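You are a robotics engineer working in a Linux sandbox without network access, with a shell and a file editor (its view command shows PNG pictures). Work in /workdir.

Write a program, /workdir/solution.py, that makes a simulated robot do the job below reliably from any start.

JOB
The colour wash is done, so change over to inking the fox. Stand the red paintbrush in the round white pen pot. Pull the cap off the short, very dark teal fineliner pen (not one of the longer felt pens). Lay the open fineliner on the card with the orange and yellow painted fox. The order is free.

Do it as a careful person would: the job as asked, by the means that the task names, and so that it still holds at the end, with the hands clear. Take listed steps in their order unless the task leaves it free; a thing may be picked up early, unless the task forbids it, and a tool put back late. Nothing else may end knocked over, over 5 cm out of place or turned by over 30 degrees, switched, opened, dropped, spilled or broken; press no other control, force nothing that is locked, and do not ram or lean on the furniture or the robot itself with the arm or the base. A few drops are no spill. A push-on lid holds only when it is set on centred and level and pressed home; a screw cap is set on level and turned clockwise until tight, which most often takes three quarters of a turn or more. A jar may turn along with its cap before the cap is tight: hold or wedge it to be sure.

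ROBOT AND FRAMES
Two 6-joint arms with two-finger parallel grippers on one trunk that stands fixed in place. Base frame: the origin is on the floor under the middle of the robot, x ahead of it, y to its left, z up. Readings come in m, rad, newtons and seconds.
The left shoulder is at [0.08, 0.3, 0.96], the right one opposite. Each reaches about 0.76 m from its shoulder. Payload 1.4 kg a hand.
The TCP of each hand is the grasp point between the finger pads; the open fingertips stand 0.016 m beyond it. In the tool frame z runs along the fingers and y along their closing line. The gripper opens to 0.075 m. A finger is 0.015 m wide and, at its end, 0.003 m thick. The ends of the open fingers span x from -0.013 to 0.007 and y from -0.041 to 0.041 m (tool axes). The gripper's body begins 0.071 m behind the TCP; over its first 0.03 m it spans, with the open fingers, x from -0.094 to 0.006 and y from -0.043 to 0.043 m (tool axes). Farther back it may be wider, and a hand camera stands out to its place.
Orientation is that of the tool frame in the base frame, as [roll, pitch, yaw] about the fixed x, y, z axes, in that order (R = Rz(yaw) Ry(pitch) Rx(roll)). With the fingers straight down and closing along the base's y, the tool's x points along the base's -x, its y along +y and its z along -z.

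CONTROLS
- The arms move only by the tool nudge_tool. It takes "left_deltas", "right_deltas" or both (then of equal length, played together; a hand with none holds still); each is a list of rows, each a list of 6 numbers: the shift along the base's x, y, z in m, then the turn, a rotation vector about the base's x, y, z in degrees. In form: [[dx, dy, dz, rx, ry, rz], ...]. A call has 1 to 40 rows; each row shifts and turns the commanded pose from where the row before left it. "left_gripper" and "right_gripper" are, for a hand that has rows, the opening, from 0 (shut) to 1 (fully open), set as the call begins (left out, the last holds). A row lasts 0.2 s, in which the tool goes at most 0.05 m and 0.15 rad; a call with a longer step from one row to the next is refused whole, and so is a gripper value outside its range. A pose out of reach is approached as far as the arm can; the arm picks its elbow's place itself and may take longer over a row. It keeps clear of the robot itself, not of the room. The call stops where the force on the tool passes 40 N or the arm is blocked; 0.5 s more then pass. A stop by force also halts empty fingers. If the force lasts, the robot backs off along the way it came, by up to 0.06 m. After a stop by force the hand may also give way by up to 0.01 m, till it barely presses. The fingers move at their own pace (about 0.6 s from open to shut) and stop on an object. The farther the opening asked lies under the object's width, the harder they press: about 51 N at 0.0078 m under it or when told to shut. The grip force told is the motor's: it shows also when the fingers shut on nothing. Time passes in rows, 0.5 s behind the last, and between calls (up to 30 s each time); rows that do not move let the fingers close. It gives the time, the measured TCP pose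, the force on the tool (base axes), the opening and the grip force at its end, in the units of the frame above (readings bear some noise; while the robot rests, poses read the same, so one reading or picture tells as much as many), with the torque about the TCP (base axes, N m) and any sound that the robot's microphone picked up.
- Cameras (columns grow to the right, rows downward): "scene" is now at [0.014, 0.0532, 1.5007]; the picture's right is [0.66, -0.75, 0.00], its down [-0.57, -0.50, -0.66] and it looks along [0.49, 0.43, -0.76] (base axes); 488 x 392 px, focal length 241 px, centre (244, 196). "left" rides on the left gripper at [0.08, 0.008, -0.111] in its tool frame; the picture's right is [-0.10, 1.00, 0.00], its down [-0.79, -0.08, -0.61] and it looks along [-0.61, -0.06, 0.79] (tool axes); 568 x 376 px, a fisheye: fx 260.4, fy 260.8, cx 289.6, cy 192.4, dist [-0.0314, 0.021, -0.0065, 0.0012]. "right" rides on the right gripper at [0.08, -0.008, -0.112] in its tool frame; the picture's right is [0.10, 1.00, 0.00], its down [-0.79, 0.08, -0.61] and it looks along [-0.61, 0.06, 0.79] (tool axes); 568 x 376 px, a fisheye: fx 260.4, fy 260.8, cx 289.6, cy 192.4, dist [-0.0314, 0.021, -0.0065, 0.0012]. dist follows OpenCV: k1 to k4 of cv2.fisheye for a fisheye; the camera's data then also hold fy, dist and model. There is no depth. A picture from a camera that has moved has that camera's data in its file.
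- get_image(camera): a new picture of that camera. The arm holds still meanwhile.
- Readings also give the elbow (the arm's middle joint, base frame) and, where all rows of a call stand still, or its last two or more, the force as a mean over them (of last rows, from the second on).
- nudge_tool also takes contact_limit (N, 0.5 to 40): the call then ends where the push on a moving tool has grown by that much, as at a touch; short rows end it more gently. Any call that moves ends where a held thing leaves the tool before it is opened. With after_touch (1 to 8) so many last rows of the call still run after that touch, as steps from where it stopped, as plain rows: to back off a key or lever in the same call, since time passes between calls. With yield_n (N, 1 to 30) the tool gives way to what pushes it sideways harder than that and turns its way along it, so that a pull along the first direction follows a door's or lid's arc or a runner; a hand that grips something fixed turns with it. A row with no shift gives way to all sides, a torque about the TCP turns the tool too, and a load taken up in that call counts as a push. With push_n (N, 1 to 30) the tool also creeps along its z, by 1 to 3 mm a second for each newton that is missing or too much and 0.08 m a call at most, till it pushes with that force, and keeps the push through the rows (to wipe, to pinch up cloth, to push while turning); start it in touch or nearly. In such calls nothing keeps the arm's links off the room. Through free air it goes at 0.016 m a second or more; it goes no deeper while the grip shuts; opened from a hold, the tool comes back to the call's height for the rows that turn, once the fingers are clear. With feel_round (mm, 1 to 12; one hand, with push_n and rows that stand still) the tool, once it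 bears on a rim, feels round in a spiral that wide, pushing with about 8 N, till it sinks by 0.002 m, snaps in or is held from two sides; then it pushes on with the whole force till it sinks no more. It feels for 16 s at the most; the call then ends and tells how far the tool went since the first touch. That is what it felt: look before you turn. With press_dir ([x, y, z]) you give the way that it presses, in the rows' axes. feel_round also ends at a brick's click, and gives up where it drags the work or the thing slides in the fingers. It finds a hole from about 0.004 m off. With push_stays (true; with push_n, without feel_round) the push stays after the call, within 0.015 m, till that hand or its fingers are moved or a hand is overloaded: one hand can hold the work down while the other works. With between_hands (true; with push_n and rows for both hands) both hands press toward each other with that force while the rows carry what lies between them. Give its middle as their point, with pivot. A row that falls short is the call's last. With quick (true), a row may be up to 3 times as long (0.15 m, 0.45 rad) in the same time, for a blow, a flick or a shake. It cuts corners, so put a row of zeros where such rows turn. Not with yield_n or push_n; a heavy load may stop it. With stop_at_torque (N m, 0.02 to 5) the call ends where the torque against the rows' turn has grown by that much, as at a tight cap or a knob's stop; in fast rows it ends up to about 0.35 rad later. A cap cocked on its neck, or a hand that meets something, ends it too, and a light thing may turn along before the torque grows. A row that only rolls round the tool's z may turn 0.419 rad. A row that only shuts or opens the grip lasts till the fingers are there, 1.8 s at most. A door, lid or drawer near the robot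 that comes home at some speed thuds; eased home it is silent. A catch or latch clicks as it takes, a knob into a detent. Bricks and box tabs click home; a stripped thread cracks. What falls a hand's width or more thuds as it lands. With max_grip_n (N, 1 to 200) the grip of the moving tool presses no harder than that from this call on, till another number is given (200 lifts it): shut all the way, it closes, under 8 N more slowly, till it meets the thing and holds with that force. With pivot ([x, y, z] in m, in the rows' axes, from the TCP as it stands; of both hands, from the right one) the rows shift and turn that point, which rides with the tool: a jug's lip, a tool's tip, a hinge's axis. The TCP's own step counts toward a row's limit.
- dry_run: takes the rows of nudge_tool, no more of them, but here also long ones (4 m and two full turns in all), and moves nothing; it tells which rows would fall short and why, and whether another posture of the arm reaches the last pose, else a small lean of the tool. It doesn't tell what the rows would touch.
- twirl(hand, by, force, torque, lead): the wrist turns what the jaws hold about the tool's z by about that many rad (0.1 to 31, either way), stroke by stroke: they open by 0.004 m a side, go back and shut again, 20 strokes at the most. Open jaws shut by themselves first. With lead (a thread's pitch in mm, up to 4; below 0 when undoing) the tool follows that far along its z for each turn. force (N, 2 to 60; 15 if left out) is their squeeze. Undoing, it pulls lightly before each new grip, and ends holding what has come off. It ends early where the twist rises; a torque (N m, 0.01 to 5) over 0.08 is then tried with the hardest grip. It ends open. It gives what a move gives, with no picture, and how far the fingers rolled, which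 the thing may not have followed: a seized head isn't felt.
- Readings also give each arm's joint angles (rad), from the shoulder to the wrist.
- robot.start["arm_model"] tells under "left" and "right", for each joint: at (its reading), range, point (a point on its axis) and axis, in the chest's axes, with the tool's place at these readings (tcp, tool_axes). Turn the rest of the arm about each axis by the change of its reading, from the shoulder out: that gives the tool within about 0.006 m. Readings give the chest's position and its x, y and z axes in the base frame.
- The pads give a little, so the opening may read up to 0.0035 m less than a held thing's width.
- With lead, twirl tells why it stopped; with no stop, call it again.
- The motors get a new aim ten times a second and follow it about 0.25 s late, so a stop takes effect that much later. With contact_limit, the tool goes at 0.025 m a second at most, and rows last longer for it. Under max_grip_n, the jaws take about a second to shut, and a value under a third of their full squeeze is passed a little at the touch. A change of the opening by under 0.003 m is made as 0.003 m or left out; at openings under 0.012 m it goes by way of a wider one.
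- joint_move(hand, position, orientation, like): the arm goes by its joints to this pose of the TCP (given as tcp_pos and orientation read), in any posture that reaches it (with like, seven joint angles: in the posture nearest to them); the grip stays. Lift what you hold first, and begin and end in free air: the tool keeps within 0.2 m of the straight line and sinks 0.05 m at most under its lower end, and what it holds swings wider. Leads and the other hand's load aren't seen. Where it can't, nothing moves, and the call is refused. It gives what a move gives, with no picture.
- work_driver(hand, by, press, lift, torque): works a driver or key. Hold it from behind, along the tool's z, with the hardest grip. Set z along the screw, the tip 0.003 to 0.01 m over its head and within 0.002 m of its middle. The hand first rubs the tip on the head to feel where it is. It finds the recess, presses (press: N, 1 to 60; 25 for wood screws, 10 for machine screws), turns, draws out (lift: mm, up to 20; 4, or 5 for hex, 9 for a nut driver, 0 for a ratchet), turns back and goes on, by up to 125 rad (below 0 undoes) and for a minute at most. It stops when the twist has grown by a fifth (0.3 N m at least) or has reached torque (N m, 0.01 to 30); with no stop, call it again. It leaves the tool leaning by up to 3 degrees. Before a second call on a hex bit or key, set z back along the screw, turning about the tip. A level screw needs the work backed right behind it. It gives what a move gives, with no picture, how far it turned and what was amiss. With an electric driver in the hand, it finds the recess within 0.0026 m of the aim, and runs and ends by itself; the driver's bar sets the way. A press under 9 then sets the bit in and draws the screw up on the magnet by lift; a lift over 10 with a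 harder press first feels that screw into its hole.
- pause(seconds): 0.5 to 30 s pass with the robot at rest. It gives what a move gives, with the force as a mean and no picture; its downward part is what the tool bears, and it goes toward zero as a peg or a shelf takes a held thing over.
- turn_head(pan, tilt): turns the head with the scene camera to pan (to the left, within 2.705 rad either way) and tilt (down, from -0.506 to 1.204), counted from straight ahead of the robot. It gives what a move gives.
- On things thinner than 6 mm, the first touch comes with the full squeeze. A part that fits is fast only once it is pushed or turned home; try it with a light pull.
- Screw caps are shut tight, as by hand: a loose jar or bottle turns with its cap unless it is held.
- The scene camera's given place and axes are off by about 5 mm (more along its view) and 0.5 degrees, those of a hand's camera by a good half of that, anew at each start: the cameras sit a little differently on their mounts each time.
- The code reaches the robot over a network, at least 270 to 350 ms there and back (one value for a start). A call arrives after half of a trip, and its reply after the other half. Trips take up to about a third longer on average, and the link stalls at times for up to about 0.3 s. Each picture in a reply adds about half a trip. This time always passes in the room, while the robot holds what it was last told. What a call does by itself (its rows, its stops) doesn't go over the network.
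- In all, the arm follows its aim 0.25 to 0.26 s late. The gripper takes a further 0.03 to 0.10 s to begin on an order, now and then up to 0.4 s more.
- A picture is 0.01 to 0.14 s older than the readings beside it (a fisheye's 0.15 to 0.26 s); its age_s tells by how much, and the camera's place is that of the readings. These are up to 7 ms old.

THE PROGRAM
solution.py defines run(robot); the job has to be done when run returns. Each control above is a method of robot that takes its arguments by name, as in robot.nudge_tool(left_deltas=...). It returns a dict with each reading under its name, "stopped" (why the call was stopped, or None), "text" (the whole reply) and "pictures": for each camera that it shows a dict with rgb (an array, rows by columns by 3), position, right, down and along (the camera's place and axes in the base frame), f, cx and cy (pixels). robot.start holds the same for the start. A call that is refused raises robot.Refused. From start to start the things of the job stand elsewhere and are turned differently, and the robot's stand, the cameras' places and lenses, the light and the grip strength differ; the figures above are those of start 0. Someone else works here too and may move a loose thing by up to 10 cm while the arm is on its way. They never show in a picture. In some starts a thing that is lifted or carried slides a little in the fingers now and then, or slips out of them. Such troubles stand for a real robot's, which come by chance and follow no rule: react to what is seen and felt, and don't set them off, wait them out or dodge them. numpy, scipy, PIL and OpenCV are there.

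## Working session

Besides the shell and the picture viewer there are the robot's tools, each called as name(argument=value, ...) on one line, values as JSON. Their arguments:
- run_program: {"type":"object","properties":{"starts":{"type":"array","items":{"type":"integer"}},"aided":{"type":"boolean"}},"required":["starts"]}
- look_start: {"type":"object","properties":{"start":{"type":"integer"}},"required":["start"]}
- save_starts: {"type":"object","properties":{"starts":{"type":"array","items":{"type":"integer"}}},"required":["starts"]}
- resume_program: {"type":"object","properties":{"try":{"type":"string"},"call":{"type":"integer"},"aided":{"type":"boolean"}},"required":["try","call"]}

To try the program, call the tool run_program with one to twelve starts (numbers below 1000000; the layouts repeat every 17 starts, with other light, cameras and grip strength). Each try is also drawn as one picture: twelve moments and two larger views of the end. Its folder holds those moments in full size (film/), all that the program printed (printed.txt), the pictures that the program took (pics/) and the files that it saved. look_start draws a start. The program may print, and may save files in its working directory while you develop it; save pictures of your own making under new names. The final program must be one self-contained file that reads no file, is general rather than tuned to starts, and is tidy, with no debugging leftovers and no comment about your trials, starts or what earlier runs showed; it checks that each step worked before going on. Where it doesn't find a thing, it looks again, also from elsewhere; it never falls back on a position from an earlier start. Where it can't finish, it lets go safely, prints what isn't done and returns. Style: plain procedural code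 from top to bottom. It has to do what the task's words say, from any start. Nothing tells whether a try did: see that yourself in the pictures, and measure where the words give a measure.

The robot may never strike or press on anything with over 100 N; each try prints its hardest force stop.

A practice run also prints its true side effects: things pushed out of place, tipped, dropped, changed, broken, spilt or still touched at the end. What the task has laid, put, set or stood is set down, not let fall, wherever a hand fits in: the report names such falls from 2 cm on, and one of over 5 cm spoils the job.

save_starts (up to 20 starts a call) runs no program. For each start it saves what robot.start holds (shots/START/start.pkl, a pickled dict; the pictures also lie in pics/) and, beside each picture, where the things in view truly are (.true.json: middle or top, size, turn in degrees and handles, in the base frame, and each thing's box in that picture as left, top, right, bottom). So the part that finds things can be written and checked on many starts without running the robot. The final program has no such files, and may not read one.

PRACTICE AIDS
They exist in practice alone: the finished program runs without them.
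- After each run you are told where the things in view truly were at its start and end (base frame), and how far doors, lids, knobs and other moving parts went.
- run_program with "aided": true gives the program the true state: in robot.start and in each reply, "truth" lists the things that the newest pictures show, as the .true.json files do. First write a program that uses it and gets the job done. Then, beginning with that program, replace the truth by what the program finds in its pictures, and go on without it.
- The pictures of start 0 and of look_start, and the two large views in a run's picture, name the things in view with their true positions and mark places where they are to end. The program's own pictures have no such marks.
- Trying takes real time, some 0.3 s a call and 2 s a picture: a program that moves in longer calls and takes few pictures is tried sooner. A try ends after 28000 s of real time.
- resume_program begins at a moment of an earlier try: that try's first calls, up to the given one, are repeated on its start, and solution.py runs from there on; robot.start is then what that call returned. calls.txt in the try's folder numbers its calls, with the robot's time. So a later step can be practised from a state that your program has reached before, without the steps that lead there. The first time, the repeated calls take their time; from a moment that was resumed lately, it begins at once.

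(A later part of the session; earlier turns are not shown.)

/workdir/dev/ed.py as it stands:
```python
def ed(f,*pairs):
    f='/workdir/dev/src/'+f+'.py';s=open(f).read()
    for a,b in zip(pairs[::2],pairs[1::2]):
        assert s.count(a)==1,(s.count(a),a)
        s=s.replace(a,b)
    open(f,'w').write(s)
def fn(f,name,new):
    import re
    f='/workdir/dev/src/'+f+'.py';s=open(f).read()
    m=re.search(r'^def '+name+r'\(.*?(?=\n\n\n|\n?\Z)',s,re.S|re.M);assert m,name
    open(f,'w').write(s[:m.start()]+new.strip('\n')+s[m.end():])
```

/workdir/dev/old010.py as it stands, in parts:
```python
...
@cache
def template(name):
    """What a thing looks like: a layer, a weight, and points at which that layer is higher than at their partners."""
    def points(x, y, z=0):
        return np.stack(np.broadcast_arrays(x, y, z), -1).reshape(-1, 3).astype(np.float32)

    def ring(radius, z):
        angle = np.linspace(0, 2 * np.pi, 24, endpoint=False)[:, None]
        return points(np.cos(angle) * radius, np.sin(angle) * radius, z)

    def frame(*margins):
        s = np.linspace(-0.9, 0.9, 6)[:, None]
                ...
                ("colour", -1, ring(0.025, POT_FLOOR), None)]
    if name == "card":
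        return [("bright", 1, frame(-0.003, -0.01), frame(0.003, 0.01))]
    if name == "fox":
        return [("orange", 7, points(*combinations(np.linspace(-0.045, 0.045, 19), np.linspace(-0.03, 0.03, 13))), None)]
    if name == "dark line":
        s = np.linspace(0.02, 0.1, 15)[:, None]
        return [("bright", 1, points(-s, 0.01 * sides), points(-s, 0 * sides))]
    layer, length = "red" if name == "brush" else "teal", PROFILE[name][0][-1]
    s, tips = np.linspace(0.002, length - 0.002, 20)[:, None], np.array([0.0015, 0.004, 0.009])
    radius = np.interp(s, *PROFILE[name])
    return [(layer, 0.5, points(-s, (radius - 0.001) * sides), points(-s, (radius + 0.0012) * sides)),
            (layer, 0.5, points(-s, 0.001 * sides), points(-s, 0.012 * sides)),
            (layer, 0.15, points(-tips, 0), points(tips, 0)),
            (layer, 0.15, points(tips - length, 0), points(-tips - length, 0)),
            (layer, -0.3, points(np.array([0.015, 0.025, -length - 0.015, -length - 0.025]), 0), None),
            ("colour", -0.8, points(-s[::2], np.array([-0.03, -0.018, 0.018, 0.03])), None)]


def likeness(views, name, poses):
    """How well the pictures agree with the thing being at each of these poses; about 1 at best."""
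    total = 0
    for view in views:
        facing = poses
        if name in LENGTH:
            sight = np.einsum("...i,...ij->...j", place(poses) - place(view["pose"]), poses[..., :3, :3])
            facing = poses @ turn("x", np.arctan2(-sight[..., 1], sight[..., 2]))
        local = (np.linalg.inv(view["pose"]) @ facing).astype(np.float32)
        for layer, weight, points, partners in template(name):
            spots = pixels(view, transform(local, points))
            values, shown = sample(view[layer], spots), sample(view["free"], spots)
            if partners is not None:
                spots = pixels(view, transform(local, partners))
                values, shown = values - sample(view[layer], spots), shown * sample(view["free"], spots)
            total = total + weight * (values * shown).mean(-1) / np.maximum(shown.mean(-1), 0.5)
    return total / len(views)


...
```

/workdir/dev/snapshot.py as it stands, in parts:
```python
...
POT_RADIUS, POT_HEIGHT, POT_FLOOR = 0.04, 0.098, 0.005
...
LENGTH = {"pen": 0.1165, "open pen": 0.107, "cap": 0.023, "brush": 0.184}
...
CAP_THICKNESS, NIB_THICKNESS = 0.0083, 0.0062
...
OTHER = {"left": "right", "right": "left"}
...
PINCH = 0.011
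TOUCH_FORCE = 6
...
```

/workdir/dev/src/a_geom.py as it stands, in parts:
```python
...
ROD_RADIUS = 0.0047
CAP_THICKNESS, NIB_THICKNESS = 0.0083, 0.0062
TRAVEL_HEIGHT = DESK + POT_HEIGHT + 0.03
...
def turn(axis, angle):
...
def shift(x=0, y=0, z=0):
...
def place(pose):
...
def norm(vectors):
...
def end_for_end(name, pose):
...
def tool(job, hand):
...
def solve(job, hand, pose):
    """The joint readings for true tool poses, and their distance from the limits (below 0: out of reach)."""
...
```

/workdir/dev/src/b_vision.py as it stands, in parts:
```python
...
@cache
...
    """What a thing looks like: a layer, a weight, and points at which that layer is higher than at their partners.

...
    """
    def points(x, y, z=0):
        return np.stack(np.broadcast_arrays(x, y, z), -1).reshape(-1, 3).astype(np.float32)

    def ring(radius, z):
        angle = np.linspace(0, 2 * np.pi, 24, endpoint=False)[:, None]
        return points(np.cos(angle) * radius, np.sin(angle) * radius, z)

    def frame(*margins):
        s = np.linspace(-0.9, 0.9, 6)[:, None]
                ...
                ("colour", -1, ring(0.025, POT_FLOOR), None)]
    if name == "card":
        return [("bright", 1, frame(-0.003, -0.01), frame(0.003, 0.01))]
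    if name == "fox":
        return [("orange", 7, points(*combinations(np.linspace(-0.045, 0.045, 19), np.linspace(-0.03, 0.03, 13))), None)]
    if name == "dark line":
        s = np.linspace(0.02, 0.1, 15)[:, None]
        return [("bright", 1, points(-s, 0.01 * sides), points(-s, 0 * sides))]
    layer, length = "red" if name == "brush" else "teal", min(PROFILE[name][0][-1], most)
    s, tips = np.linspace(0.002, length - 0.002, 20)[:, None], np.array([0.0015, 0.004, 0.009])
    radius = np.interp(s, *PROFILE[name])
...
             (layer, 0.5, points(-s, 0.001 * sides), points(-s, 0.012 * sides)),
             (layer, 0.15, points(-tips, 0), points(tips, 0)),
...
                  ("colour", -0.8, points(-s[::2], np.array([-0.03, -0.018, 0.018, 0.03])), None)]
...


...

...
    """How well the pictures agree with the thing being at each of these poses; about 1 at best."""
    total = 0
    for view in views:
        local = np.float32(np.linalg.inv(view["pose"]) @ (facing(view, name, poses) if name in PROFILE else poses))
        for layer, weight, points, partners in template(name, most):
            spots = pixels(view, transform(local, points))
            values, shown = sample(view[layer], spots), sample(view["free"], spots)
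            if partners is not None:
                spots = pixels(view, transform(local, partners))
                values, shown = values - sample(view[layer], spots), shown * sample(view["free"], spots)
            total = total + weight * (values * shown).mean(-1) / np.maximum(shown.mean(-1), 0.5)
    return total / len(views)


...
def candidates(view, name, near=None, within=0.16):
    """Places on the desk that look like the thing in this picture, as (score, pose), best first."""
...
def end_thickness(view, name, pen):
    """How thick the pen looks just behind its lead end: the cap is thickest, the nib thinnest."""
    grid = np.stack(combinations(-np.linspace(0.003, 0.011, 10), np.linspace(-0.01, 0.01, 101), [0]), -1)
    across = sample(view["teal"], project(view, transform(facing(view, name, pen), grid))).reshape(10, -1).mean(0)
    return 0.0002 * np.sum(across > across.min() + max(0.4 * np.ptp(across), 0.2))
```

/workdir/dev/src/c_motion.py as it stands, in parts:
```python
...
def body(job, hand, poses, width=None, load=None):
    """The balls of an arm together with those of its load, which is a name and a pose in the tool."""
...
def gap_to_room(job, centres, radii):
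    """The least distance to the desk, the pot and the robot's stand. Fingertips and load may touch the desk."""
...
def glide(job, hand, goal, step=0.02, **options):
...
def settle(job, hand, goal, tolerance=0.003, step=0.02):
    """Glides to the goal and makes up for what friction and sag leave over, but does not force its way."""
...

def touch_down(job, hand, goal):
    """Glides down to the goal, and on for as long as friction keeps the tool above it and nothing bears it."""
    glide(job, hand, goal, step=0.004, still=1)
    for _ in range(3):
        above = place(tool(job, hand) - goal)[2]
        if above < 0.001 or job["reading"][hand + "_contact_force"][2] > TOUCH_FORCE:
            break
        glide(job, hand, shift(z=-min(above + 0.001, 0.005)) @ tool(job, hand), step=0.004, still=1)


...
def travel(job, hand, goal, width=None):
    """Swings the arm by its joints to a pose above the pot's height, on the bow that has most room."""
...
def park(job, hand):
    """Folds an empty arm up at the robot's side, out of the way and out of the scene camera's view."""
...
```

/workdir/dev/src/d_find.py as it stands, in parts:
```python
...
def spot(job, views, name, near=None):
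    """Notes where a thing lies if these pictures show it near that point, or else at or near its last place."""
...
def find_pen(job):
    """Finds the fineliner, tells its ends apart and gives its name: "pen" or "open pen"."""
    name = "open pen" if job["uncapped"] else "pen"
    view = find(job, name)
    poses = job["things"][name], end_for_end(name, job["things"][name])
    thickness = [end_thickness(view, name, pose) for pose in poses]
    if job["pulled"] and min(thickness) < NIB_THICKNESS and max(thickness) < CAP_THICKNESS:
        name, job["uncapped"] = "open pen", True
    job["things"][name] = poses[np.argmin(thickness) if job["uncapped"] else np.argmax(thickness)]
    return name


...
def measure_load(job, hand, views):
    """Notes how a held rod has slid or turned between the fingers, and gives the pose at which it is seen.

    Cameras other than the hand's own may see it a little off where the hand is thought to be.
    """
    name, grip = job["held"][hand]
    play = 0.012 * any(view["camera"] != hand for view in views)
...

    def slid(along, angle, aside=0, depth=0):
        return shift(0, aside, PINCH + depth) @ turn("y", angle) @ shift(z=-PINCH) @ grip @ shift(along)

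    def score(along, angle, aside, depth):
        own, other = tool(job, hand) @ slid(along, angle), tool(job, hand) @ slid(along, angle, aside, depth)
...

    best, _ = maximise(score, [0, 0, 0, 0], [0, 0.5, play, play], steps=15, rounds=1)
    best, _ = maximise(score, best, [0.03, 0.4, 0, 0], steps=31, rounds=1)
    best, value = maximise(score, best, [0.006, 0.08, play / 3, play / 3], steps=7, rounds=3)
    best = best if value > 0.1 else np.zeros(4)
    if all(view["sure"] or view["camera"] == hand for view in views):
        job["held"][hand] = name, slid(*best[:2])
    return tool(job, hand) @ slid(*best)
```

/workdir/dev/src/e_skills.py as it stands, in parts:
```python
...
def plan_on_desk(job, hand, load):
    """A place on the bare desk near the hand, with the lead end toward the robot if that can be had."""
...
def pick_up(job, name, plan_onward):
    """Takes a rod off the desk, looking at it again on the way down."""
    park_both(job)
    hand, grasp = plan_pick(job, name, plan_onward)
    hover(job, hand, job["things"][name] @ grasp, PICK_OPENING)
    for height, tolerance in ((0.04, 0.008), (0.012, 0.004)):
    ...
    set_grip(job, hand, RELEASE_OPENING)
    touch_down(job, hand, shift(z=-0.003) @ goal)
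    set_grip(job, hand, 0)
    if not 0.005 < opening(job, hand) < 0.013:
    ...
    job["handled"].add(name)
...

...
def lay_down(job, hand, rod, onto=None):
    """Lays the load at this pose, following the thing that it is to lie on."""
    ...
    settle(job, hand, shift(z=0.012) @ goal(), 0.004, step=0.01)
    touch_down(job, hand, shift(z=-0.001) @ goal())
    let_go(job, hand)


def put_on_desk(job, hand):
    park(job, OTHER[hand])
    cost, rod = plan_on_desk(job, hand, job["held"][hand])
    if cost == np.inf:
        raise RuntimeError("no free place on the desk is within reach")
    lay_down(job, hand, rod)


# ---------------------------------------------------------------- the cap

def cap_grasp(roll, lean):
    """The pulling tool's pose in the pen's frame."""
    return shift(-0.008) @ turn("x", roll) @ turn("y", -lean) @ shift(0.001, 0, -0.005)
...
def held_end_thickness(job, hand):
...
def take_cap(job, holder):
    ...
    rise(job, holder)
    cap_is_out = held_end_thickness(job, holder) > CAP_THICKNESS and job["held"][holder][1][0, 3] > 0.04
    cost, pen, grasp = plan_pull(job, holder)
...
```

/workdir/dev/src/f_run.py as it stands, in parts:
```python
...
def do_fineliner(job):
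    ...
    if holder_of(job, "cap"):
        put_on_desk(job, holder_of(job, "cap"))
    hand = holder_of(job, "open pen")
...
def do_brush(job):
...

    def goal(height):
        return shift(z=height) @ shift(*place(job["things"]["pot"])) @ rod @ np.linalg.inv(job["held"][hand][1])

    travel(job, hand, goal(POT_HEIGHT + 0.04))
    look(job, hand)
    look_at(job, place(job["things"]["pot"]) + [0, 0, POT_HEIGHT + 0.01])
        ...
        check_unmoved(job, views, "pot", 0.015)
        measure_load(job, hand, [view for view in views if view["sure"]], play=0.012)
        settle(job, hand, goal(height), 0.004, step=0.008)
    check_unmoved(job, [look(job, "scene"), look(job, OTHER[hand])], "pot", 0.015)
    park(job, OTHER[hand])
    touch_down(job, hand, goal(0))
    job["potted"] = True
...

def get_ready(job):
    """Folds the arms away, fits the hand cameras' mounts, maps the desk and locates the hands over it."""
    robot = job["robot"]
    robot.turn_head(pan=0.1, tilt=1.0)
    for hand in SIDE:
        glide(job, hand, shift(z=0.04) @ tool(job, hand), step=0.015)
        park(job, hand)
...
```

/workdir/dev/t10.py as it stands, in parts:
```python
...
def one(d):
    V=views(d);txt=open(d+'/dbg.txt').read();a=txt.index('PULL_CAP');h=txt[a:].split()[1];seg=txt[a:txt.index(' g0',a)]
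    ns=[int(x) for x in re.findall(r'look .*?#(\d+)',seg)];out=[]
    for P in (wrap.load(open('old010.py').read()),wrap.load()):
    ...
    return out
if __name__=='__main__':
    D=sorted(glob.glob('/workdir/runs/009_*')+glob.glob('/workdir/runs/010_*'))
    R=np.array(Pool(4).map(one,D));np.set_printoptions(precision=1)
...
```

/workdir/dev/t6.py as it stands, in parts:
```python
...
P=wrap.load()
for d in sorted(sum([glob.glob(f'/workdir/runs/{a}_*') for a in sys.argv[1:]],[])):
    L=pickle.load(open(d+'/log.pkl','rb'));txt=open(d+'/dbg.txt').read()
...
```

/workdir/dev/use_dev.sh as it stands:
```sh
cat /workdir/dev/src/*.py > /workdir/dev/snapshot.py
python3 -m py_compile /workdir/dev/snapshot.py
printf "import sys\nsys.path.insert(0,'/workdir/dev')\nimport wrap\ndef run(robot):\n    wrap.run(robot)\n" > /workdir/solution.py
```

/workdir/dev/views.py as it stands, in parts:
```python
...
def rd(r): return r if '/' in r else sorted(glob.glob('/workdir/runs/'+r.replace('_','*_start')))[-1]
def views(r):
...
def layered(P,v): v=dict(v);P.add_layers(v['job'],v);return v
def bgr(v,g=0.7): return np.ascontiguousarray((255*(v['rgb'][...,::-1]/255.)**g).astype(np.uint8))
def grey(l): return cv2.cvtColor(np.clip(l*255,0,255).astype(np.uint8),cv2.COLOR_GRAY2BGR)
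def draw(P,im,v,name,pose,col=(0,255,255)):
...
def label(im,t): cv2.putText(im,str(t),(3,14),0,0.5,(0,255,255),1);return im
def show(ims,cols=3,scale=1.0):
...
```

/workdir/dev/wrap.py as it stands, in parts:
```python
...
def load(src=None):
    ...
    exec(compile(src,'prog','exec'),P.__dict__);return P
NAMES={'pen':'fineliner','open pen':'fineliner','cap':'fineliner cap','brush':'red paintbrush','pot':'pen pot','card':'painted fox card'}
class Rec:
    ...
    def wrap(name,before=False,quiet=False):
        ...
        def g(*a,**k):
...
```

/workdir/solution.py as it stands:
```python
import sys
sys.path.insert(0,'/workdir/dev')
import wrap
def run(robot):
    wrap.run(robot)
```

```bash
cd /workdir/dev && python3 - <<'E'
from ed import *
ed('b_vision','''def template(name):
    """What a thing looks like: a layer, a weight, and points at which that layer is higher than at their partners."""
''','''def template(name, most):
    """What a thing looks like: a layer, a weight, and points at which that layer is higher than at their partners.

    Of a rod, at most so much counts from its lead end on.
    """
''','''"teal", PROFILE[name][0][-1]
''','''"teal", min(PROFILE[name][0][-1], most)
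''','''    return [(layer, 0.5, points(-s, (radius - 0.001) * sides), points(-s, (radius + 0.0012) * sides)),
            (layer, 0.5, points(-s, 0.001 * sides), points(-s, 0.012 * sides)),
            (layer, 0.15, points(-tips, 0), points(tips, 0)),
            (layer, 0.15, points(tips - length, 0), points(-tips - length, 0)),
            (layer, -0.3, points(np.array([0.015, 0.025, -length - 0.015, -length - 0.025]), 0), None),
            ("colour", -0.8, points(-s[::2], np.array([-0.03, -0.018, 0.018, 0.03])), None)]
''','''    terms = [(layer, 0.5, points(-s, (radius - 0.001) * sides), points(-s, (radius + 0.0012) * sides)),
             (layer, 0.5, points(-s, 0.001 * sides), points(-s, 0.012 * sides)),
             (layer, 0.15, points(-tips, 0), points(tips, 0)),
             (layer, -0.15, points(np.array([0.015, 0.025]), 0), None)]
    if length < most:
        terms += [(layer, 0.15, points(tips - length, 0), points(-tips - length, 0)),
                  (layer, -0.15, points(np.array([-0.015, -0.025]) - length, 0), None),
                  ("colour", -0.8, points(-s[::2], np.array([-0.03, -0.018, 0.018, 0.03])), None)]
    return terms
''','def likeness(views, name, poses):','def likeness(views, name, poses, most=np.inf):','in template(name):','in template(name, most):')
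ed('d_find','''    play = 0.012 * any(view["camera"] != hand for view in views)
''','''    play = 0.012 * any(view["camera"] != hand for view in views)
    jutting = GRIP_AT[name] - 0.015
''','''        fit = sum(likeness([view], name, own if view["camera"] == hand else other) for view in views) / len(views)
        return fit - 80 * along ** 2 - 0.4 * angle ** 2 - 300 * (aside ** 2 + depth ** 2)
''','''        fit = sum(likeness([view], name, own if view["camera"] == hand else other, jutting) for view in views)
        return fit - 5 * np.abs(along) - 0.5 * np.abs(angle) - 600 * (aside ** 2 + depth ** 2)
''')
E
sed -i 's/P.template(name)/P.template(name,9)/' views.py
cat > t11.py <<'E'
from views import *
import re
from multiprocessing import Pool
P=wrap.load()
def rot(a): return P.shift(z=P.PINCH)@P.turn('y',a)@P.shift(z=-P.PINCH)
def one(d):
    V=views(d);txt=open(d+'/dbg.txt').read();a=txt.index('PULL_CAP');h=txt[a:].split()[1];ns=[int(x) for x in re.findall(r'look .*?#(\d+)',txt[a:])][:8];held=V[ns[0]]['job']['held'][h];g=[]
    L={n:layered(P,V[n]) for n in ns}
    for al,an in ((0,0),(0.015,0),(-0.015,0),(0,0.3),(0,-0.3)):
        H=(held[0],rot(an)@held[1]@P.shift(al));row=[]
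        for grp in ([ns[0]],[ns[1]],ns[2:4],ns[4:6],ns[6:8]):
            j=dict(L[grp[-1]]['job'],held={h:H});p=P.measure_load(j,h,[L[n] for n in grp]);H=j['held'][h];T=L[grp[-1]]['truth']
            off=P.place(j['things']['pot'])-np.array(T['pen pot']['centre']);off[2]=0
            f=T['fineliner'];ax=np.array(T['fineliner cap']['centre'])-f['centre'];ax/=P.norm(ax);e=P.place(p)-off-(np.array(f['centre'])+0.0605*ax)
            row.append([1000*e@ax,1000*P.norm(e-ax*(e@ax)),np.degrees(ax@p[:3,2]),1000*P.end_thickness(L[grp[0]],'pen',P.tool(j,h)@H[1])])
        g.append(row)
    return g
if __name__=='__main__':
    D=[d for d in sorted(glob.glob('/workdir/runs/009_*')+glob.glob('/workdir/runs/010_*')) if not d.endswith('t15')]
    R=np.array(Pool(2).map(one,D));np.set_printoptions(precision=1)
    for k in range(5):
        for st in (0,4): print(k,st,*np.percentile(R[:,k,st],[0,10,50,90,100],axis=0).T)
E
python3 t11.py
```

```text
0 0 [-4.3 -1.6  0.4  2.6  6.8] [ 0.7  0.9  2.3  3.4 11.9] [-2.2 -1.3  0.2  0.8  8.2] [ 9.2  9.5 11.4 12.  12.6]
0 4 [-7.3 -4.7 -1.   0.8  3.2] [0.2 0.5 1.9 4.5 4.7] [-3.3 -1.8 -0.3  1.   6.9] [ 0.   0.   9.8 11.6 11.8]
1 0 [-4.1 -1.8  0.5  2.5  8.4] [ 0.8  0.9  1.9  3.5 14. ] [-1.9 -1.6  0.2  0.6  9.6] [ 9.2  9.6 11.4 12.  12.6]
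1 4 [-7.2 -3.7 -0.9  1.6  3.8] [0.3 0.5 1.8 3.4 4.4] [-3.3 -1.5 -0.5  1.5  6.2] [ 0.   0.   9.4 11.5 11.8]
2 0 [-13.6  -9.5  -2.9   2.4   6.7] [ 0.8  1.   2.4  4.  11.6] [-3.  -2.3 -0.3  0.5  8. ] [ 9.4 10.2 11.6 12.  12.2]
2 4 [-7.3 -4.6 -0.7  0.8  3.8] [0.2 0.5 1.8 4.1 4.7] [-3.1 -2.  -0.5  1.6  5.9] [ 0.   0.   9.8 11.6 11.8]
3 0 [-3.7 -3.1  0.6  5.1  8.4] [ 0.3  1.5  4.3 21.4 22.4] [-2.2 -0.9  2.9 17.1 17.2] [ 8.6  9.6 10.4 11.8 11.8]
3 4 [-7.2 -5.3 -1.1  0.7  3. ] [0.4 0.6 1.8 4.3 4.6] [-3.2 -1.7 -0.3  3.   6.9] [ 0.   0.   9.4 11.6 11.8]
4 0 [-13.3  -5.7  -1.    1.5   6.8] [ 1.5  2.7  6.5 12.3 20.9] [-16.7 -10.5  -5.   -0.6   8.1] [ 9.4 10.2 12.2 13.3 13.4]
4 4 [-7.4 -4.5 -0.7  0.5  3.6] [0.6 0.7 1.9 3.6 4.6] [-3.3 -2.3 -0.6  1.6  6.1] [ 0.   0.   9.4 11.6 11.8]
```

```bash
cd /workdir/dev && sed -i 's/-np.linspace(0.003, 0.011, 10)/-np.linspace(0.004, 0.011, 10)/' src/b_vision.py && cat > t12.py <<'E'
from views import *
import re
P=wrap.load()
for d in sorted(sum([glob.glob(f'/workdir/runs/{a}_*') for a in sys.argv[1:]],[])):
    V=views(d);txt=open(d+'/dbg.txt').read();a=txt.index('PULL_CAP');h=txt[a:].split()[1];n0=int(re.search(r'look .*?#(\d+)',txt[a:])[1]);held=V[n0]['job']['held'][h]
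    n1=int(re.search(r'heard: pop.*?look .*?#(\d+)',txt,re.S)[1]);o=d[14:]+' held'
    for n in (n0,n1):
        v=layered(P,V[n]);j=dict(v['job'],held={h:held});o+=f" {1000*P.end_thickness(v,'pen',P.measure_load(j,h,[v])):.1f}({1000*(np.linalg.inv(held[1])@j['held'][h][1])[0,3]:.0f})"
    for name,pat in (('pen',r'#(\d+) \w+ off[^\n]*\n[^\n]*\n *end_thickness'),('open pen',r'#(\d+) \w+ off[^\n]*\n(?:[^\n]*card[^\n]*\n)? *spot[^\n]*open pen')):
        m=re.search(pat,txt)
        if not m: continue
        v=layered(P,V[int(m[1])]);s,p=P.candidates(v,name,np.array(v['truth']['fineliner']['centre']))[0];y=np.radians(v['truth']['fineliner']['yaw']-90)
        if p[:2,0]@[np.cos(y),np.sin(y)]<0: p=P.end_for_end(name,p);o+=' FLIP'
        o+=f" | {name} {s:.2f} {1000*P.end_thickness(v,name,p):.1f}/{1000*P.end_thickness(v,name,P.end_for_end(name,p)):.1f}"
    print(o)
E
python3 t12.py 009 010
```

```text
009_start1 held 11.8(0) 5.4(-10) | pen 0.96 12.0/8.8 | open pen 0.69 5.0/6.4
009_start12 held 11.8(-2) 6.2(-13) | pen 0.99 12.6/8.4 | open pen 0.83 3.8/7.4
009_start13 held 10.0(-7) 7.6(11) | pen 1.02 12.0/8.2 | open pen 0.91 4.8/5.8
009_start14 held 11.8(0) 4.8(-12) | pen 1.07 12.2/9.0 FLIP | open pen 1.00 6.6/6.4
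009_start16 held 12.6(-1) 5.6(-12) | pen 0.99 12.0/9.2 | open pen 0.83 5.2/7.4
009_start2 held 11.4(-8) 6.0(-28) FLIP | pen 1.05 12.4/8.6 | open pen 0.83 4.8/6.6
009_start3 held 11.8(-2) 5.6(-10) | pen 1.08 11.6/7.8 | open pen 0.92 5.8/6.8
009_start4 held 11.4(-1) 5.8(-12) | pen 1.05 11.4/8.2 FLIP | open pen 0.72 4.4/6.6
009_start5 held 10.2(5) 5.6(-8) FLIP | pen 1.07 13.0/8.8 | open pen 0.91 6.8/7.0
009_start6 held 10.6(2) 6.2(-15) | pen 1.09 11.8/7.8 FLIP | open pen 0.71 6.6/7.6
009_start7 held 11.8(-1) 5.8(-11) | pen 1.11 12.0/8.2 | open pen 0.97 3.8/8.0
009_start8 held 11.6(-3) 5.0(-16) | pen 0.97 11.8/8.4 | open pen 0.81 3.8/5.6
010_start1 held 9.6(-5) 6.8(-15) | pen 0.98 11.8/9.0 | open pen 0.56 2.6/6.6
010_start11 held 11.2(-6) 9.6(-2) | pen 1.07 11.4/8.0 FLIP | open pen 0.62 4.8/5.8
010_start14 held 12.0(1) 5.4(-11) | pen 1.08 12.4/8.8 | open pen 0.85 3.6/7.0
010_start15 held 12.4(-0) 4.8(-14) | pen 0.97 12.6/9.2
010_start16 held 12.4(-0) 6.0(-12) | pen 1.00 11.8/9.2 | open pen 0.92 4.4/8.4
010_start57 held 11.6(-6) 9.0(-27) | pen 1.12 11.6/8.0 | open pen 0.88 3.8/7.8
010_start58 held 11.8(-0) 5.4(-10) | pen 1.02 12.4/7.4 | open pen 0.83 3.4/7.8
010_start59 held 9.8(-8) 4.6(-20) | pen 1.06 11.6/7.8 | open pen 0.71 2.6/5.4
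010_start60 held 12.0(-2) 4.4(-12) | pen 0.91 12.0/8.8 FLIP | open pen 0.82 4.4/7.4
010_start61 held 11.2(-11) 5.8(-21) | pen 1.07 12.4/8.2 | open pen 0.83 3.6/5.2
010_start62 held 11.2(-2) 11.0(-0) | pen 1.08 11.8/8.6 | open pen 0.64 3.6/7.4
010_start63 held 11.6(-2) 6.0(-16) | pen 0.96 11.6/8.2 | open pen 0.68 7.2/3.2
```

```bash
cd /workdir/dev && python3 - <<'E'
from views import *
import re
P=wrap.load();ims=[]
for r in ('010_62','010_11','010_57','009_13'):
    d=rd(r);V=views(d);txt=open(d+'/dbg.txt').read();n1=int(re.search(r'heard: pop.*?look .*?#(\d+)',txt,re.S)[1]);v=layered(P,V[n1]);h=v['camera']
    im=bgr(v);draw(P,im,v,'pen',P.tool(v['job'],h)@v['job']['held'][h][1]);ims.append(label(im[0:220,170:420].copy(),r));ims.append(grey(v['teal']*0.8+0.2*v['free'])[0:220,170:420])
show(ims,4,1.2)
E
```

```text
(no output)
```

View /workdir/tmp/a.png

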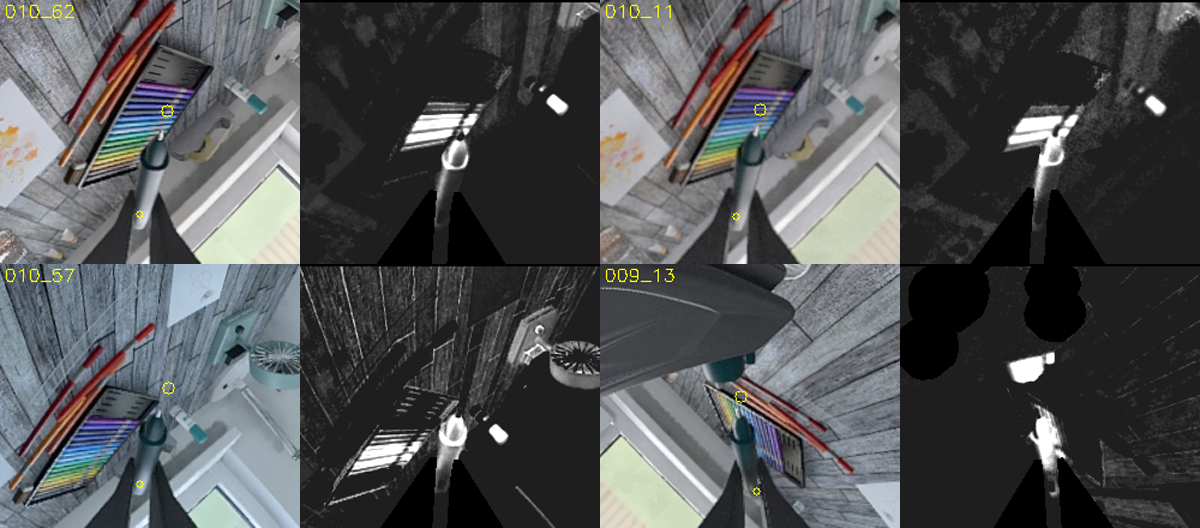

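```bash
cd /workdir/dev && python3 - <<'E'
from ed import *
ed('a_geom','CAP_THICKNESS, NIB_THICKNESS = 0.0083, 0.0062','NIB_THICKNESS, BARREL_THICKNESS, CAP_THICKNESS = 0.0062, 0.0087, 0.0105')
ed('d_find','min(thickness) < NIB_THICKNESS and max(thickness) < CAP_THICKNESS','max(thickness) < CAP_THICKNESS')
ed('e_skills','held_end_thickness(job, holder) > CAP_THICKNESS','held_end_thickness(job, holder) > BARREL_THICKNESS',
'''    touch_down(job, hand, shift(z=-0.003) @ goal)
''','''    touch_down(job, hand, shift(z=-0.002) @ goal, 0.002)
''','''    touch_down(job, hand, shift(z=-0.001) @ goal())
''','''    touch_down(job, hand, goal(), 0 if view["sure"] else 0.01)
''')
fn('c_motion','touch_down','''
def touch_down(job, hand, goal, deeper=0):
    """Glides down to the goal and feels on down, until something bears the tool or it is that much deeper."""
    glide(job, hand, goal, step=0.004, still=1)
    for _ in range(4):
        above = place(tool(job, hand) - goal)[2] + deeper
        if above < 0.0005 or job["reading"][hand + "_contact_force"][2] > TOUCH_FORCE:
            break
        glide(job, hand, shift(z=-min(above + 0.002, 0.005)) @ tool(job, hand), step=0.004, still=1)
''')
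fn('e_skills','put_on_desk','''
def put_on_desk(job, hand):
    """Lays the load on the bare desk. One that sits too askew in the fingers for that is levelled by the desk."""
    park(job, OTHER[hand])
    name = job["held"][hand][0]
    for load in (job["held"][hand], (name, shift(LENGTH[name] / 2, 0, PINCH))):
        cost, rod = plan_on_desk(job, hand, load)
        if cost < np.inf:
            job["held"][hand] = load
            return lay_down(job, hand, rod)
    raise RuntimeError("no free place on the desk is within reach")
''')
ed('f_run','''    def goal(height):
        return shift(z=height) @ shift(*place(job["things"]["pot"])) @ rod @ np.linalg.inv(job["held"][hand][1])

    travel(job, hand, goal(POT_HEIGHT + 0.04))
''','''    def goal(height, grip):
        return shift(z=height) @ shift(*place(job["things"]["pot"])) @ rod @ np.linalg.inv(grip)

    travel(job, hand, goal(POT_HEIGHT + 0.04, job["held"][hand][1]))
''','''        measure_load(job, hand, [view for view in views if view["sure"]], play=0.012)
        settle(job, hand, goal(height), 0.004, step=0.008)
''','''        grip = np.linalg.inv(tool(job, hand)) @ measure_load(job, hand, [view for view in views if view["sure"]])
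        if min(gap_to_room(job, *body(job, hand, goal(0, grip))), solve(job, hand, goal(0, grip))[1]) < 0:
            raise RuntimeError("the brush has slid in the fingers")
        settle(job, hand, goal(height, grip), 0.004, step=0.008)
''','touch_down(job, hand, goal(0))','touch_down(job, hand, goal(0, grip))',
'''    get_ready(job)
    pen_done''','''    try:
        get_ready(job)
    except (RuntimeError, robot.Refused) as trouble:
        print(f"Nothing is done: {trouble}.")
        return
    pen_done''')
E
sh use_dev.sh
```

```text
(no output)
```

run_program(starts=[15,63,64,65,66,67,68,69], aided=false)

```text
start 15: the program ran to its end; ended at 288 s after 135 calls; force stops 0; side effects: none; picture: runs/011_start15/film.png
truly, at the start (base frame, m): red paintbrush middle [0.479, -0.185, 0.764], turned -45.0 degrees; pen pot middle [0.404, -0.084, 0.809], turned 42.0 degrees; fineliner middle [0.342, 0.088, 0.765], turned -45.0 degrees; painted fox card middle [0.608, 0.212, 0.76], turned -47.0 degrees; clear ruler middle [0.429, 0.295, 0.761], turned -15.0 degrees; dark red pen cap middle [0.44, 0.316, 0.764], turned -101.0 degrees; scarlet pen cap middle [0.395, 0.377, 0.764], turned -112.0 degrees; salmon pen cap middle [0.448, 0.367, 0.764], turned -100.0 degrees; scarlet felt pen middle [0.46, 0.351, 0.764], turned -112.0 degrees; dark red felt pen middle [0.509, 0.302, 0.764], turned -101.0 degrees; salmon felt pen middle [0.517, 0.355, 0.764], turned -100.0 degrees; pencil middle [0.255, 0.297, 0.764], turned -42.0 degrees; pencil sketch card middle [0.291, 0.402, 0.76], turned -41.0 degrees; orange felt pen middle [0.571, 0.323, 0.764], turned 73.0 degrees; plum felt pen middle [0.547, 0.452, 0.766], turned 173.0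 degrees; violet felt pen middle [0.557, 0.451, 0.766], turned 173.0 degrees
truly, at the end (base frame, m): red paintbrush middle [0.417, -0.07, 0.84], turned -37.0 degrees; pen pot middle [0.404, -0.084, 0.809], turned 42.0 degrees; fineliner middle [0.608, 0.216, 0.765], turned 173.0 degrees; painted fox card middle [0.608, 0.212, 0.76], turned -48.0 degrees; fan rotor middle [0.313, 0.603, 0.875], turned to 0.0 degrees (shut 0.0, open 360.0); pencil sketch card middle [0.291, 0.402, 0.76], turned -41.0 degrees; card drying fan middle [0.329, 0.618, 0.846], turned -45.0 degrees; pencil middle [0.255, 0.297, 0.764], turned -42.0 degrees; clear ruler middle [0.429, 0.295, 0.761], turned -15.0 degrees; scarlet felt pen middle [0.46, 0.351, 0.764], turned -112.0 degrees; desk lamp middle [0.364, 0.789, 0.988], turned -33.0 degrees
truly, parts that move: fan switch slides from 0 (shut) to 12 (open) mm: 0 at the start, 0 to 0 on the way, 0 at the end; fan rotor turns from 0 (shut) to 360 (open) degrees: 0 at the start, 0 to 0 on the way, 0 at the end; spray button slides from 0 (shut) to 5 (open) mm: -0 at the start, -0 to -0 on the way, -0 at the end
Done: pulling the cap off the fineliner.
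Done: laying the open fineliner on the fox card.
Done: standing the paintbrush in the pen pot.

start 63: the program ran to its end; ended at 262 s after 123 calls; force stops 0; side effects: none; picture: runs/011_start63/film.png
truly, at the start (base frame, m): red paintbrush middle [0.358, -0.12, 0.764], turned -90.0 degrees; pen pot middle [0.488, 0.029, 0.809], turned 113.0 degrees; fineliner middle [0.454, 0.17, 0.765], turned -90.0 degrees; painted fox card middle [0.73, 0.07, 0.76], turned -92.0 degrees; fineliner cap middle [0.405, 0.171, 0.765], turned -90.0 degrees; pencil middle [0.54, 0.38, 0.764], turned -87.0 degrees; blank card middle [0.635, -0.25, 0.76], turned -93.0 degrees; clear ruler middle [0.662, 0.255, 0.761], turned -60.0 degrees; pencil sketch card middle [0.64, 0.428, 0.76], turned -86.0 degrees; dark red pen cap middle [0.685, 0.262, 0.764], turned -146.0 degrees; scarlet pen cap middle [0.696, 0.337, 0.764], turned -157.0 degrees; scarlet felt pen middle [0.723, 0.273, 0.764], turned -157.0 degrees; paper ball middle [0.58, -0.58, 0.775], turned -70.0 degrees; dark red felt pen middle [0.723, 0.204, 0.764], turned -146.0 degrees; yellow paint pan middle [0.765, -0.28, 0.766], turned -50.0 degrees; red paint pan middle [0.765, -0.318, 0.766], turned -10.0 degrees
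truly, at the end (base frame, m): red paintbrush middle [0.49, 0.045, 0.84], turned -110.0 degrees; pen pot middle [0.479, 0.028, 0.809], turned 112.0 degrees; fineliner middle [0.708, 0.058, 0.766], turned -54.0 degrees; painted fox card middle [0.729, 0.071, 0.76], turned -92.0 degrees
truly, parts that move: spray button slides from 0 (shut) to 5 (open) mm: -0 at the start, -0 to -0 on the way, -0 at the end
Done: pulling the cap off the fineliner.
Done: laying the open fineliner on the fox card.
Done: standing the paintbrush in the pen pot.

start 64: the program ran to its end; ended at 251 s after 118 calls; force stops 0; side effects: none; picture: runs/011_start64/film.png
truly, at the start (base frame, m): red paintbrush middle [0.358, -0.07, 0.764], turned -90.0 degrees; pen pot middle [0.502, 0.132, 0.809], turned 42.0 degrees; fineliner middle [0.454, 0.22, 0.765], turned -90.0 degrees; painted fox card middle [0.73, 0.12, 0.76], turned -92.0 degrees; fineliner cap middle [0.405, 0.221, 0.765], turned -90.0 degrees; pencil middle [0.54, 0.43, 0.764], turned -87.0 degrees; blank card middle [0.635, -0.2, 0.76], turned -93.0 degrees; clear ruler middle [0.662, 0.305, 0.761], turned -60.0 degrees; paper ball middle [0.58, -0.53, 0.775], turned -70.0 degrees; dark red pen cap middle [0.685, 0.312, 0.764], turned -146.0 degrees; pencil sketch card middle [0.64, 0.478, 0.76], turned -86.0 degrees; scarlet pen cap middle [0.696, 0.387, 0.764], turned -157.0 degrees; scarlet felt pen middle [0.723, 0.323, 0.764], turned -157.0 degrees; dark red felt pen middle [0.723, 0.254, 0.764], turned -146.0 degrees; red paint pan middle [0.765, -0.268, 0.766], turned -10.0 degrees; yellow paint pan middle [0.765, -0.23, 0.766], turned -50.0 degrees
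truly, at the end (base frame, m): red paintbrush middle [0.516, 0.144, 0.84], turned -17.0 degrees; pen pot middle [0.502, 0.132, 0.809], turned 42.0 degrees; fineliner middle [0.718, 0.116, 0.766], turned -52.0 degrees; painted fox card middle [0.73, 0.12, 0.76], turned -92.0 degrees
truly, parts that move: spray button slides from 0 (shut) to 5 (open) mm: -0 at the start, -0 to -0 on the way, -0 at the end
Done: pulling the cap off the fineliner.
Done: laying the open fineliner on the fox card.
Done: standing the paintbrush in the pen pot.

start 65: the program ran to its end; ended at 267 s after 129 calls; force stops 0; side effects: none; picture: runs/011_start65/film.png
truly, at the start (base frame, m): red paintbrush middle [0.479, -0.185, 0.764], turned -45.0 degrees; pen pot middle [0.404, -0.077, 0.809], turned -35.0 degrees; fineliner middle [0.342, 0.088, 0.765], turned -45.0 degrees; painted fox card middle [0.608, 0.212, 0.76], turned -47.0 degrees; clear ruler middle [0.429, 0.295, 0.761], turned -15.0 degrees; dark red pen cap middle [0.44, 0.316, 0.764], turned -101.0 degrees; scarlet pen cap middle [0.395, 0.377, 0.764], turned -112.0 degrees; salmon pen cap middle [0.448, 0.367, 0.764], turned -100.0 degrees; scarlet felt pen middle [0.46, 0.351, 0.764], turned -112.0 degrees; dark red felt pen middle [0.509, 0.302, 0.764], turned -101.0 degrees; salmon felt pen middle [0.517, 0.355, 0.764], turned -100.0 degrees; pencil middle [0.255, 0.297, 0.764], turned -42.0 degrees; pencil sketch card middle [0.291, 0.402, 0.76], turned -41.0 degrees; orange felt pen middle [0.571, 0.323, 0.764], turned 73.0 degrees; plum felt pen middle [0.547, 0.452, 0.766], turned 173.0 degrees; violet felt pen middle [0.557, 0.451, 0.766], turned 173.0 degrees
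truly, at the end (base frame, m): red paintbrush middle [0.421, -0.067, 0.84], turned -89.0 degrees; pen pot middle [0.404, -0.077, 0.809], turned -35.0 degrees; fineliner middle [0.604, 0.21, 0.765], turned -67.0 degrees; painted fox card middle [0.607, 0.213, 0.76], turned -47.0 degrees; fan rotor middle [0.313, 0.603, 0.875], turned to 0.0 degrees (shut 0.0, open 360.0); pencil sketch card middle [0.291, 0.402, 0.76], turned -41.0 degrees; card drying fan middle [0.329, 0.618, 0.846], turned -45.0 degrees; pencil middle [0.255, 0.297, 0.764], turned -42.0 degrees; clear ruler middle [0.429, 0.295, 0.761], turned -15.0 degrees; scarlet felt pen middle [0.46, 0.351, 0.764], turned -112.0 degrees; desk lamp middle [0.364, 0.789, 0.988], turned -33.0 degrees
truly, parts that move: fan switch slides from 0 (shut) to 12 (open) mm: 0 at the start, 0 to 0 on the way, 0 at the end; fan rotor turns from 0 (shut) to 360 (open) degrees: 0 at the start, 0 to 0 on the way, 0 at the end; spray button slides from 0 (shut) to 5 (open) mm: -0 at the start, -0 to -0 on the way, -0 at the end
Done: pulling the cap off the fineliner.
Done: laying the open fineliner on the fox card.
Done: standing the paintbrush in the pen pot.

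start 66: the program ran to its end; ended at 269 s after 134 calls; force stops 0; side effects: none; picture: runs/011_start66/film.png
truly, at the start (base frame, m): red paintbrush middle [0.479, -0.185, 0.764], turned -45.0 degrees; pen pot middle [0.404, -0.084, 0.809], turned 42.0 degrees; fineliner middle [0.342, 0.088, 0.765], turned -45.0 degrees; painted fox card middle [0.608, 0.212, 0.76], turned -47.0 degrees; clear ruler middle [0.429, 0.295, 0.761], turned -15.0 degrees; dark red pen cap middle [0.44, 0.316, 0.764], turned -101.0 degrees; scarlet pen cap middle [0.395, 0.377, 0.764], turned -112.0 degrees; salmon pen cap middle [0.448, 0.367, 0.764], turned -100.0 degrees; scarlet felt pen middle [0.46, 0.351, 0.764], turned -112.0 degrees; dark red felt pen middle [0.509, 0.302, 0.764], turned -101.0 degrees; salmon felt pen middle [0.517, 0.355, 0.764], turned -100.0 degrees; pencil middle [0.255, 0.297, 0.764], turned -42.0 degrees; pencil sketch card middle [0.291, 0.402, 0.76], turned -41.0 degrees; orange felt pen middle [0.571, 0.323, 0.764], turned 73.0 degrees; plum felt pen middle [0.547, 0.452, 0.766], turned 173.0 degrees; violet felt pen middle [0.557, 0.451, 0.766], turned 173.0 degrees
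truly, at the end (base frame, m): red paintbrush middle [0.416, -0.07, 0.84], turned -36.0 degrees; pen pot middle [0.404, -0.084, 0.809], turned 42.0 degrees; fineliner middle [0.603, 0.217, 0.765], turned 171.0 degrees; painted fox card middle [0.609, 0.213, 0.76], turned -47.0 degrees; fan rotor middle [0.313, 0.603, 0.875], turned to 0.0 degrees (shut 0.0, open 360.0); pencil sketch card middle [0.291, 0.402, 0.76], turned -41.0 degrees; card drying fan middle [0.329, 0.618, 0.846], turned -45.0 degrees; pencil middle [0.255, 0.297, 0.764], turned -42.0 degrees; clear ruler middle [0.429, 0.295, 0.761], turned -15.0 degrees; scarlet felt pen middle [0.46, 0.351, 0.764], turned -112.0 degrees; desk lamp middle [0.364, 0.789, 0.988], turned -33.0 degrees
truly, parts that move: fan switch slides from 0 (shut) to 12 (open) mm: 0 at the start, 0 to 0 on the way, 0 at the end; fan rotor turns from 0 (shut) to 360 (open) degrees: 0 at the start, 0 to 0 on the way, 0 at the end; spray button slides from 0 (shut) to 5 (open) mm: -0 at the start, -0 to -0 on the way, -0 at the end
Done: pulling the cap off the fineliner.
Done: laying the open fineliner on the fox card.
Done: standing the paintbrush in the pen pot.

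start 67: the program ran to its end; ended at 268 s after 131 calls; force stops 0; side effects: none; picture: runs/011_start67/film.png
truly, at the start (base frame, m): red paintbrush middle [0.373, -0.009, 0.764], turned -45.0 degrees; pen pot middle [0.277, 0.185, 0.809], turned 165.0 degrees; fineliner middle [0.236, 0.264, 0.765], turned -45.0 degrees; painted fox card middle [0.502, 0.389, 0.76], turned -47.0 degrees; dark red felt pen middle [0.403, 0.479, 0.764], turned -101.0 degrees; clear ruler middle [0.323, 0.472, 0.761], turned -15.0 degrees; dark red pen cap middle [0.334, 0.493, 0.764], turned -101.0 degrees; orange felt pen middle [0.465, 0.499, 0.764], turned 73.0 degrees; fineliner cap middle [0.2, 0.23, 0.765], turned -45.0 degrees; orange pen cap middle [0.532, 0.479, 0.764], turned 73.0 degrees; scarlet felt pen middle [0.354, 0.527, 0.764], turned -112.0 degrees; salmon felt pen middle [0.411, 0.531, 0.764], turned -100.0 degrees; salmon pen cap middle [0.342, 0.544, 0.764], turned -100.0 degrees; water glass middle [0.657, 0.39, 0.817], turned -45.0 degrees; eraser middle [0.569, 0.507, 0.765], turned -7.0 degrees; scarlet pen cap middle [0.289, 0.554, 0.764], turned -112.0 degrees
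truly, at the end (base frame, m): red paintbrush middle [0.272, 0.195, 0.841], turned 18.0 degrees; pen pot middle [0.273, 0.176, 0.809], turned 171.0 degrees; fineliner middle [0.503, 0.399, 0.765], turned 172.0 degrees; painted fox card middle [0.502, 0.391, 0.76], turned -47.0 degrees; pencil middle [0.148, 0.474, 0.764], turned -42.0 degrees; pencil sketch card middle [0.185, 0.578, 0.76], turned -41.0 degrees; scarlet pen cap middle [0.289, 0.554, 0.764], turned -112.0 degrees; clear ruler middle [0.323, 0.472, 0.761], turned -15.0 degrees; dark red pen cap middle [0.334, 0.493, 0.764], turned -101.0 degrees; salmon pen cap middle [0.342, 0.544, 0.764], turned -100.0 degrees; scarlet felt pen middle [0.354, 0.527, 0.764], turned -112.0 degrees; dark red felt pen middle [0.403, 0.479, 0.764], turned -101.0 degrees; salmon felt pen middle [0.411, 0.531, 0.764], turned -100.0 degrees; orange felt pen middle [0.466, 0.5, 0.764], turned 74.0 degrees; plum felt pen middle [0.441, 0.629, 0.766], turned 173.0 degrees; violet felt pen middle [0.451, 0.628, 0.766], turned 173.0 degrees
truly, parts that move: fan switch slides from 0 (shut) to 12 (open) mm: 0 at the start, 0 to 0 on the way, 0 at the end; spray button slides from 0 (shut) to 5 (open) mm: -0 at the start, -0 to -0 on the way, -0 at the end; fan rotor turns from 0 (shut) to 360 (open) degrees: 0 at the start, 0 to 0 on the way, 0 at the end
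Done: pulling the cap off the fineliner.
Done: laying the open fineliner on the fox card.
Done: standing the paintbrush in the pen pot.

start 68: the program ran to its end; ended at 254 s after 121 calls; force stops 0; side effects: none; picture: runs/011_start68/film.png
truly, at the start (base frame, m): red paintbrush middle [0.479, 0.097, 0.764], turned -45.0 degrees; pen pot middle [0.425, 0.274, 0.809], turned -20.0 degrees; fineliner middle [0.342, 0.37, 0.765], turned -45.0 degrees; painted fox card middle [0.608, 0.495, 0.76], turned -47.0 degrees; fineliner cap middle [0.306, 0.336, 0.765], turned -45.0 degrees; clear ruler middle [0.429, 0.578, 0.761], turned -15.0 degrees; dark red pen cap middle [0.44, 0.599, 0.764], turned -101.0 degrees; dark red felt pen middle [0.509, 0.585, 0.764], turned -101.0 degrees; pencil middle [0.255, 0.58, 0.764], turned -42.0 degrees; scarlet felt pen middle [0.46, 0.634, 0.764], turned -112.0 degrees; orange felt pen middle [0.571, 0.605, 0.764], turned 73.0 degrees; salmon pen cap middle [0.448, 0.65, 0.764], turned -100.0 degrees; salmon felt pen middle [0.517, 0.637, 0.764], turned -100.0 degrees; scarlet pen cap middle [0.395, 0.66, 0.764], turned -112.0 degrees; orange pen cap middle [0.638, 0.585, 0.764], turned 73.0 degrees; blank card middle [0.767, 0.202, 0.76], turned -48.0 degrees
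truly, at the end (base frame, m): red paintbrush middle [0.439, 0.287, 0.84], turned -106.0 degrees; pen pot middle [0.425, 0.274, 0.809], turned -20.0 degrees; fineliner middle [0.606, 0.489, 0.765], turned -36.0 degrees; painted fox card middle [0.608, 0.495, 0.76], turned -47.0 degrees; pencil middle [0.255, 0.58, 0.764], turned -42.0 degrees; pencil sketch card middle [0.291, 0.684, 0.76], turned -41.0 degrees; clear ruler middle [0.429, 0.578, 0.761], turned -15.0 degrees; scarlet pen cap middle [0.395, 0.66, 0.764], turned -112.0 degrees; dark red pen cap middle [0.44, 0.599, 0.764], turned -101.0 degrees; salmon pen cap middle [0.448, 0.65, 0.764], turned -100.0 degrees; scarlet felt pen middle [0.46, 0.634, 0.764], turned -112.0 degrees; dark red felt pen middle [0.509, 0.585, 0.764], turned -101.0 degrees
truly, parts that move: spray button slides from 0 (shut) to 5 (open) mm: -0 at the start, -0 to -0 on the way, -0 at the end
Done: pulling the cap off the fineliner.
Done: laying the open fineliner on the fox card.
Done: standing the paintbrush in the pen pot.

start 69: the program ran to its end; ended at 276 s after 129 calls; force stops 0; side effects: none; picture: runs/011_start69/film.png
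truly, at the start (base frame, m): red paintbrush middle [0.55, -0.185, 0.764], turned -45.0 degrees; pen pot middle [0.486, -0.103, 0.809], turned 130.0 degrees; fineliner middle [0.413, 0.088, 0.765], turned -45.0 degrees; painted fox card middle [0.679, 0.212, 0.76], turned -47.0 degrees; pencil middle [0.325, 0.297, 0.764], turned -42.0 degrees; scarlet pen cap middle [0.466, 0.377, 0.764], turned -112.0 degrees; clear ruler middle [0.5, 0.295, 0.761], turned -15.0 degrees; dark red pen cap middle [0.511, 0.316, 0.764], turned -101.0 degrees; pencil sketch card middle [0.362, 0.402, 0.76], turned -41.0 degrees; salmon pen cap middle [0.519, 0.367, 0.764], turned -100.0 degrees; scarlet felt pen middle [0.531, 0.351, 0.764], turned -112.0 degrees; dark red felt pen middle [0.579, 0.302, 0.764], turned -101.0 degrees; salmon felt pen middle [0.588, 0.355, 0.764], turned -100.0 degrees; orange felt pen middle [0.642, 0.323, 0.764], turned 73.0 degrees; fineliner cap middle [0.377, 0.054, 0.765], turned -45.0 degrees; plum felt pen middle [0.617, 0.452, 0.766], turned 173.0 degrees
truly, at the end (base frame, m): red paintbrush middle [0.494, -0.087, 0.84], turned -30.0 degrees; pen pot middle [0.488, -0.105, 0.809], turned 131.0 degrees; fineliner middle [0.677, 0.218, 0.765], turned -78.0 degrees; painted fox card middle [0.678, 0.213, 0.76], turned -47.0 degrees; fan rotor middle [0.384, 0.603, 0.875], turned to 0.0 degrees (shut 0.0, open 360.0); pencil sketch card middle [0.362, 0.402, 0.76], turned -41.0 degrees; pencil middle [0.325, 0.297, 0.764], turned -42.0 degrees; card drying fan middle [0.399, 0.618, 0.846], turned -45.0 degrees; clear ruler middle [0.5, 0.295, 0.761], turned -15.0 degrees
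truly, parts that move: fan rotor turns from 0 (shut) to 360 (open) degrees: 0 at the start, 0 to 0 on the way, 0 at the end; fan switch slides from 0 (shut) to 12 (open) mm: 0 at the start, 0 to 0 on the way, 0 at the end; spray button slides from 0 (shut) to 5 (open) mm: -0 at the start, -0 to -0 on the way, -0 at the end
Done: pulling the cap off the fineliner.
Done: laying the open fineliner on the fox card.
Done: standing the paintbrush in the pen pot.
```

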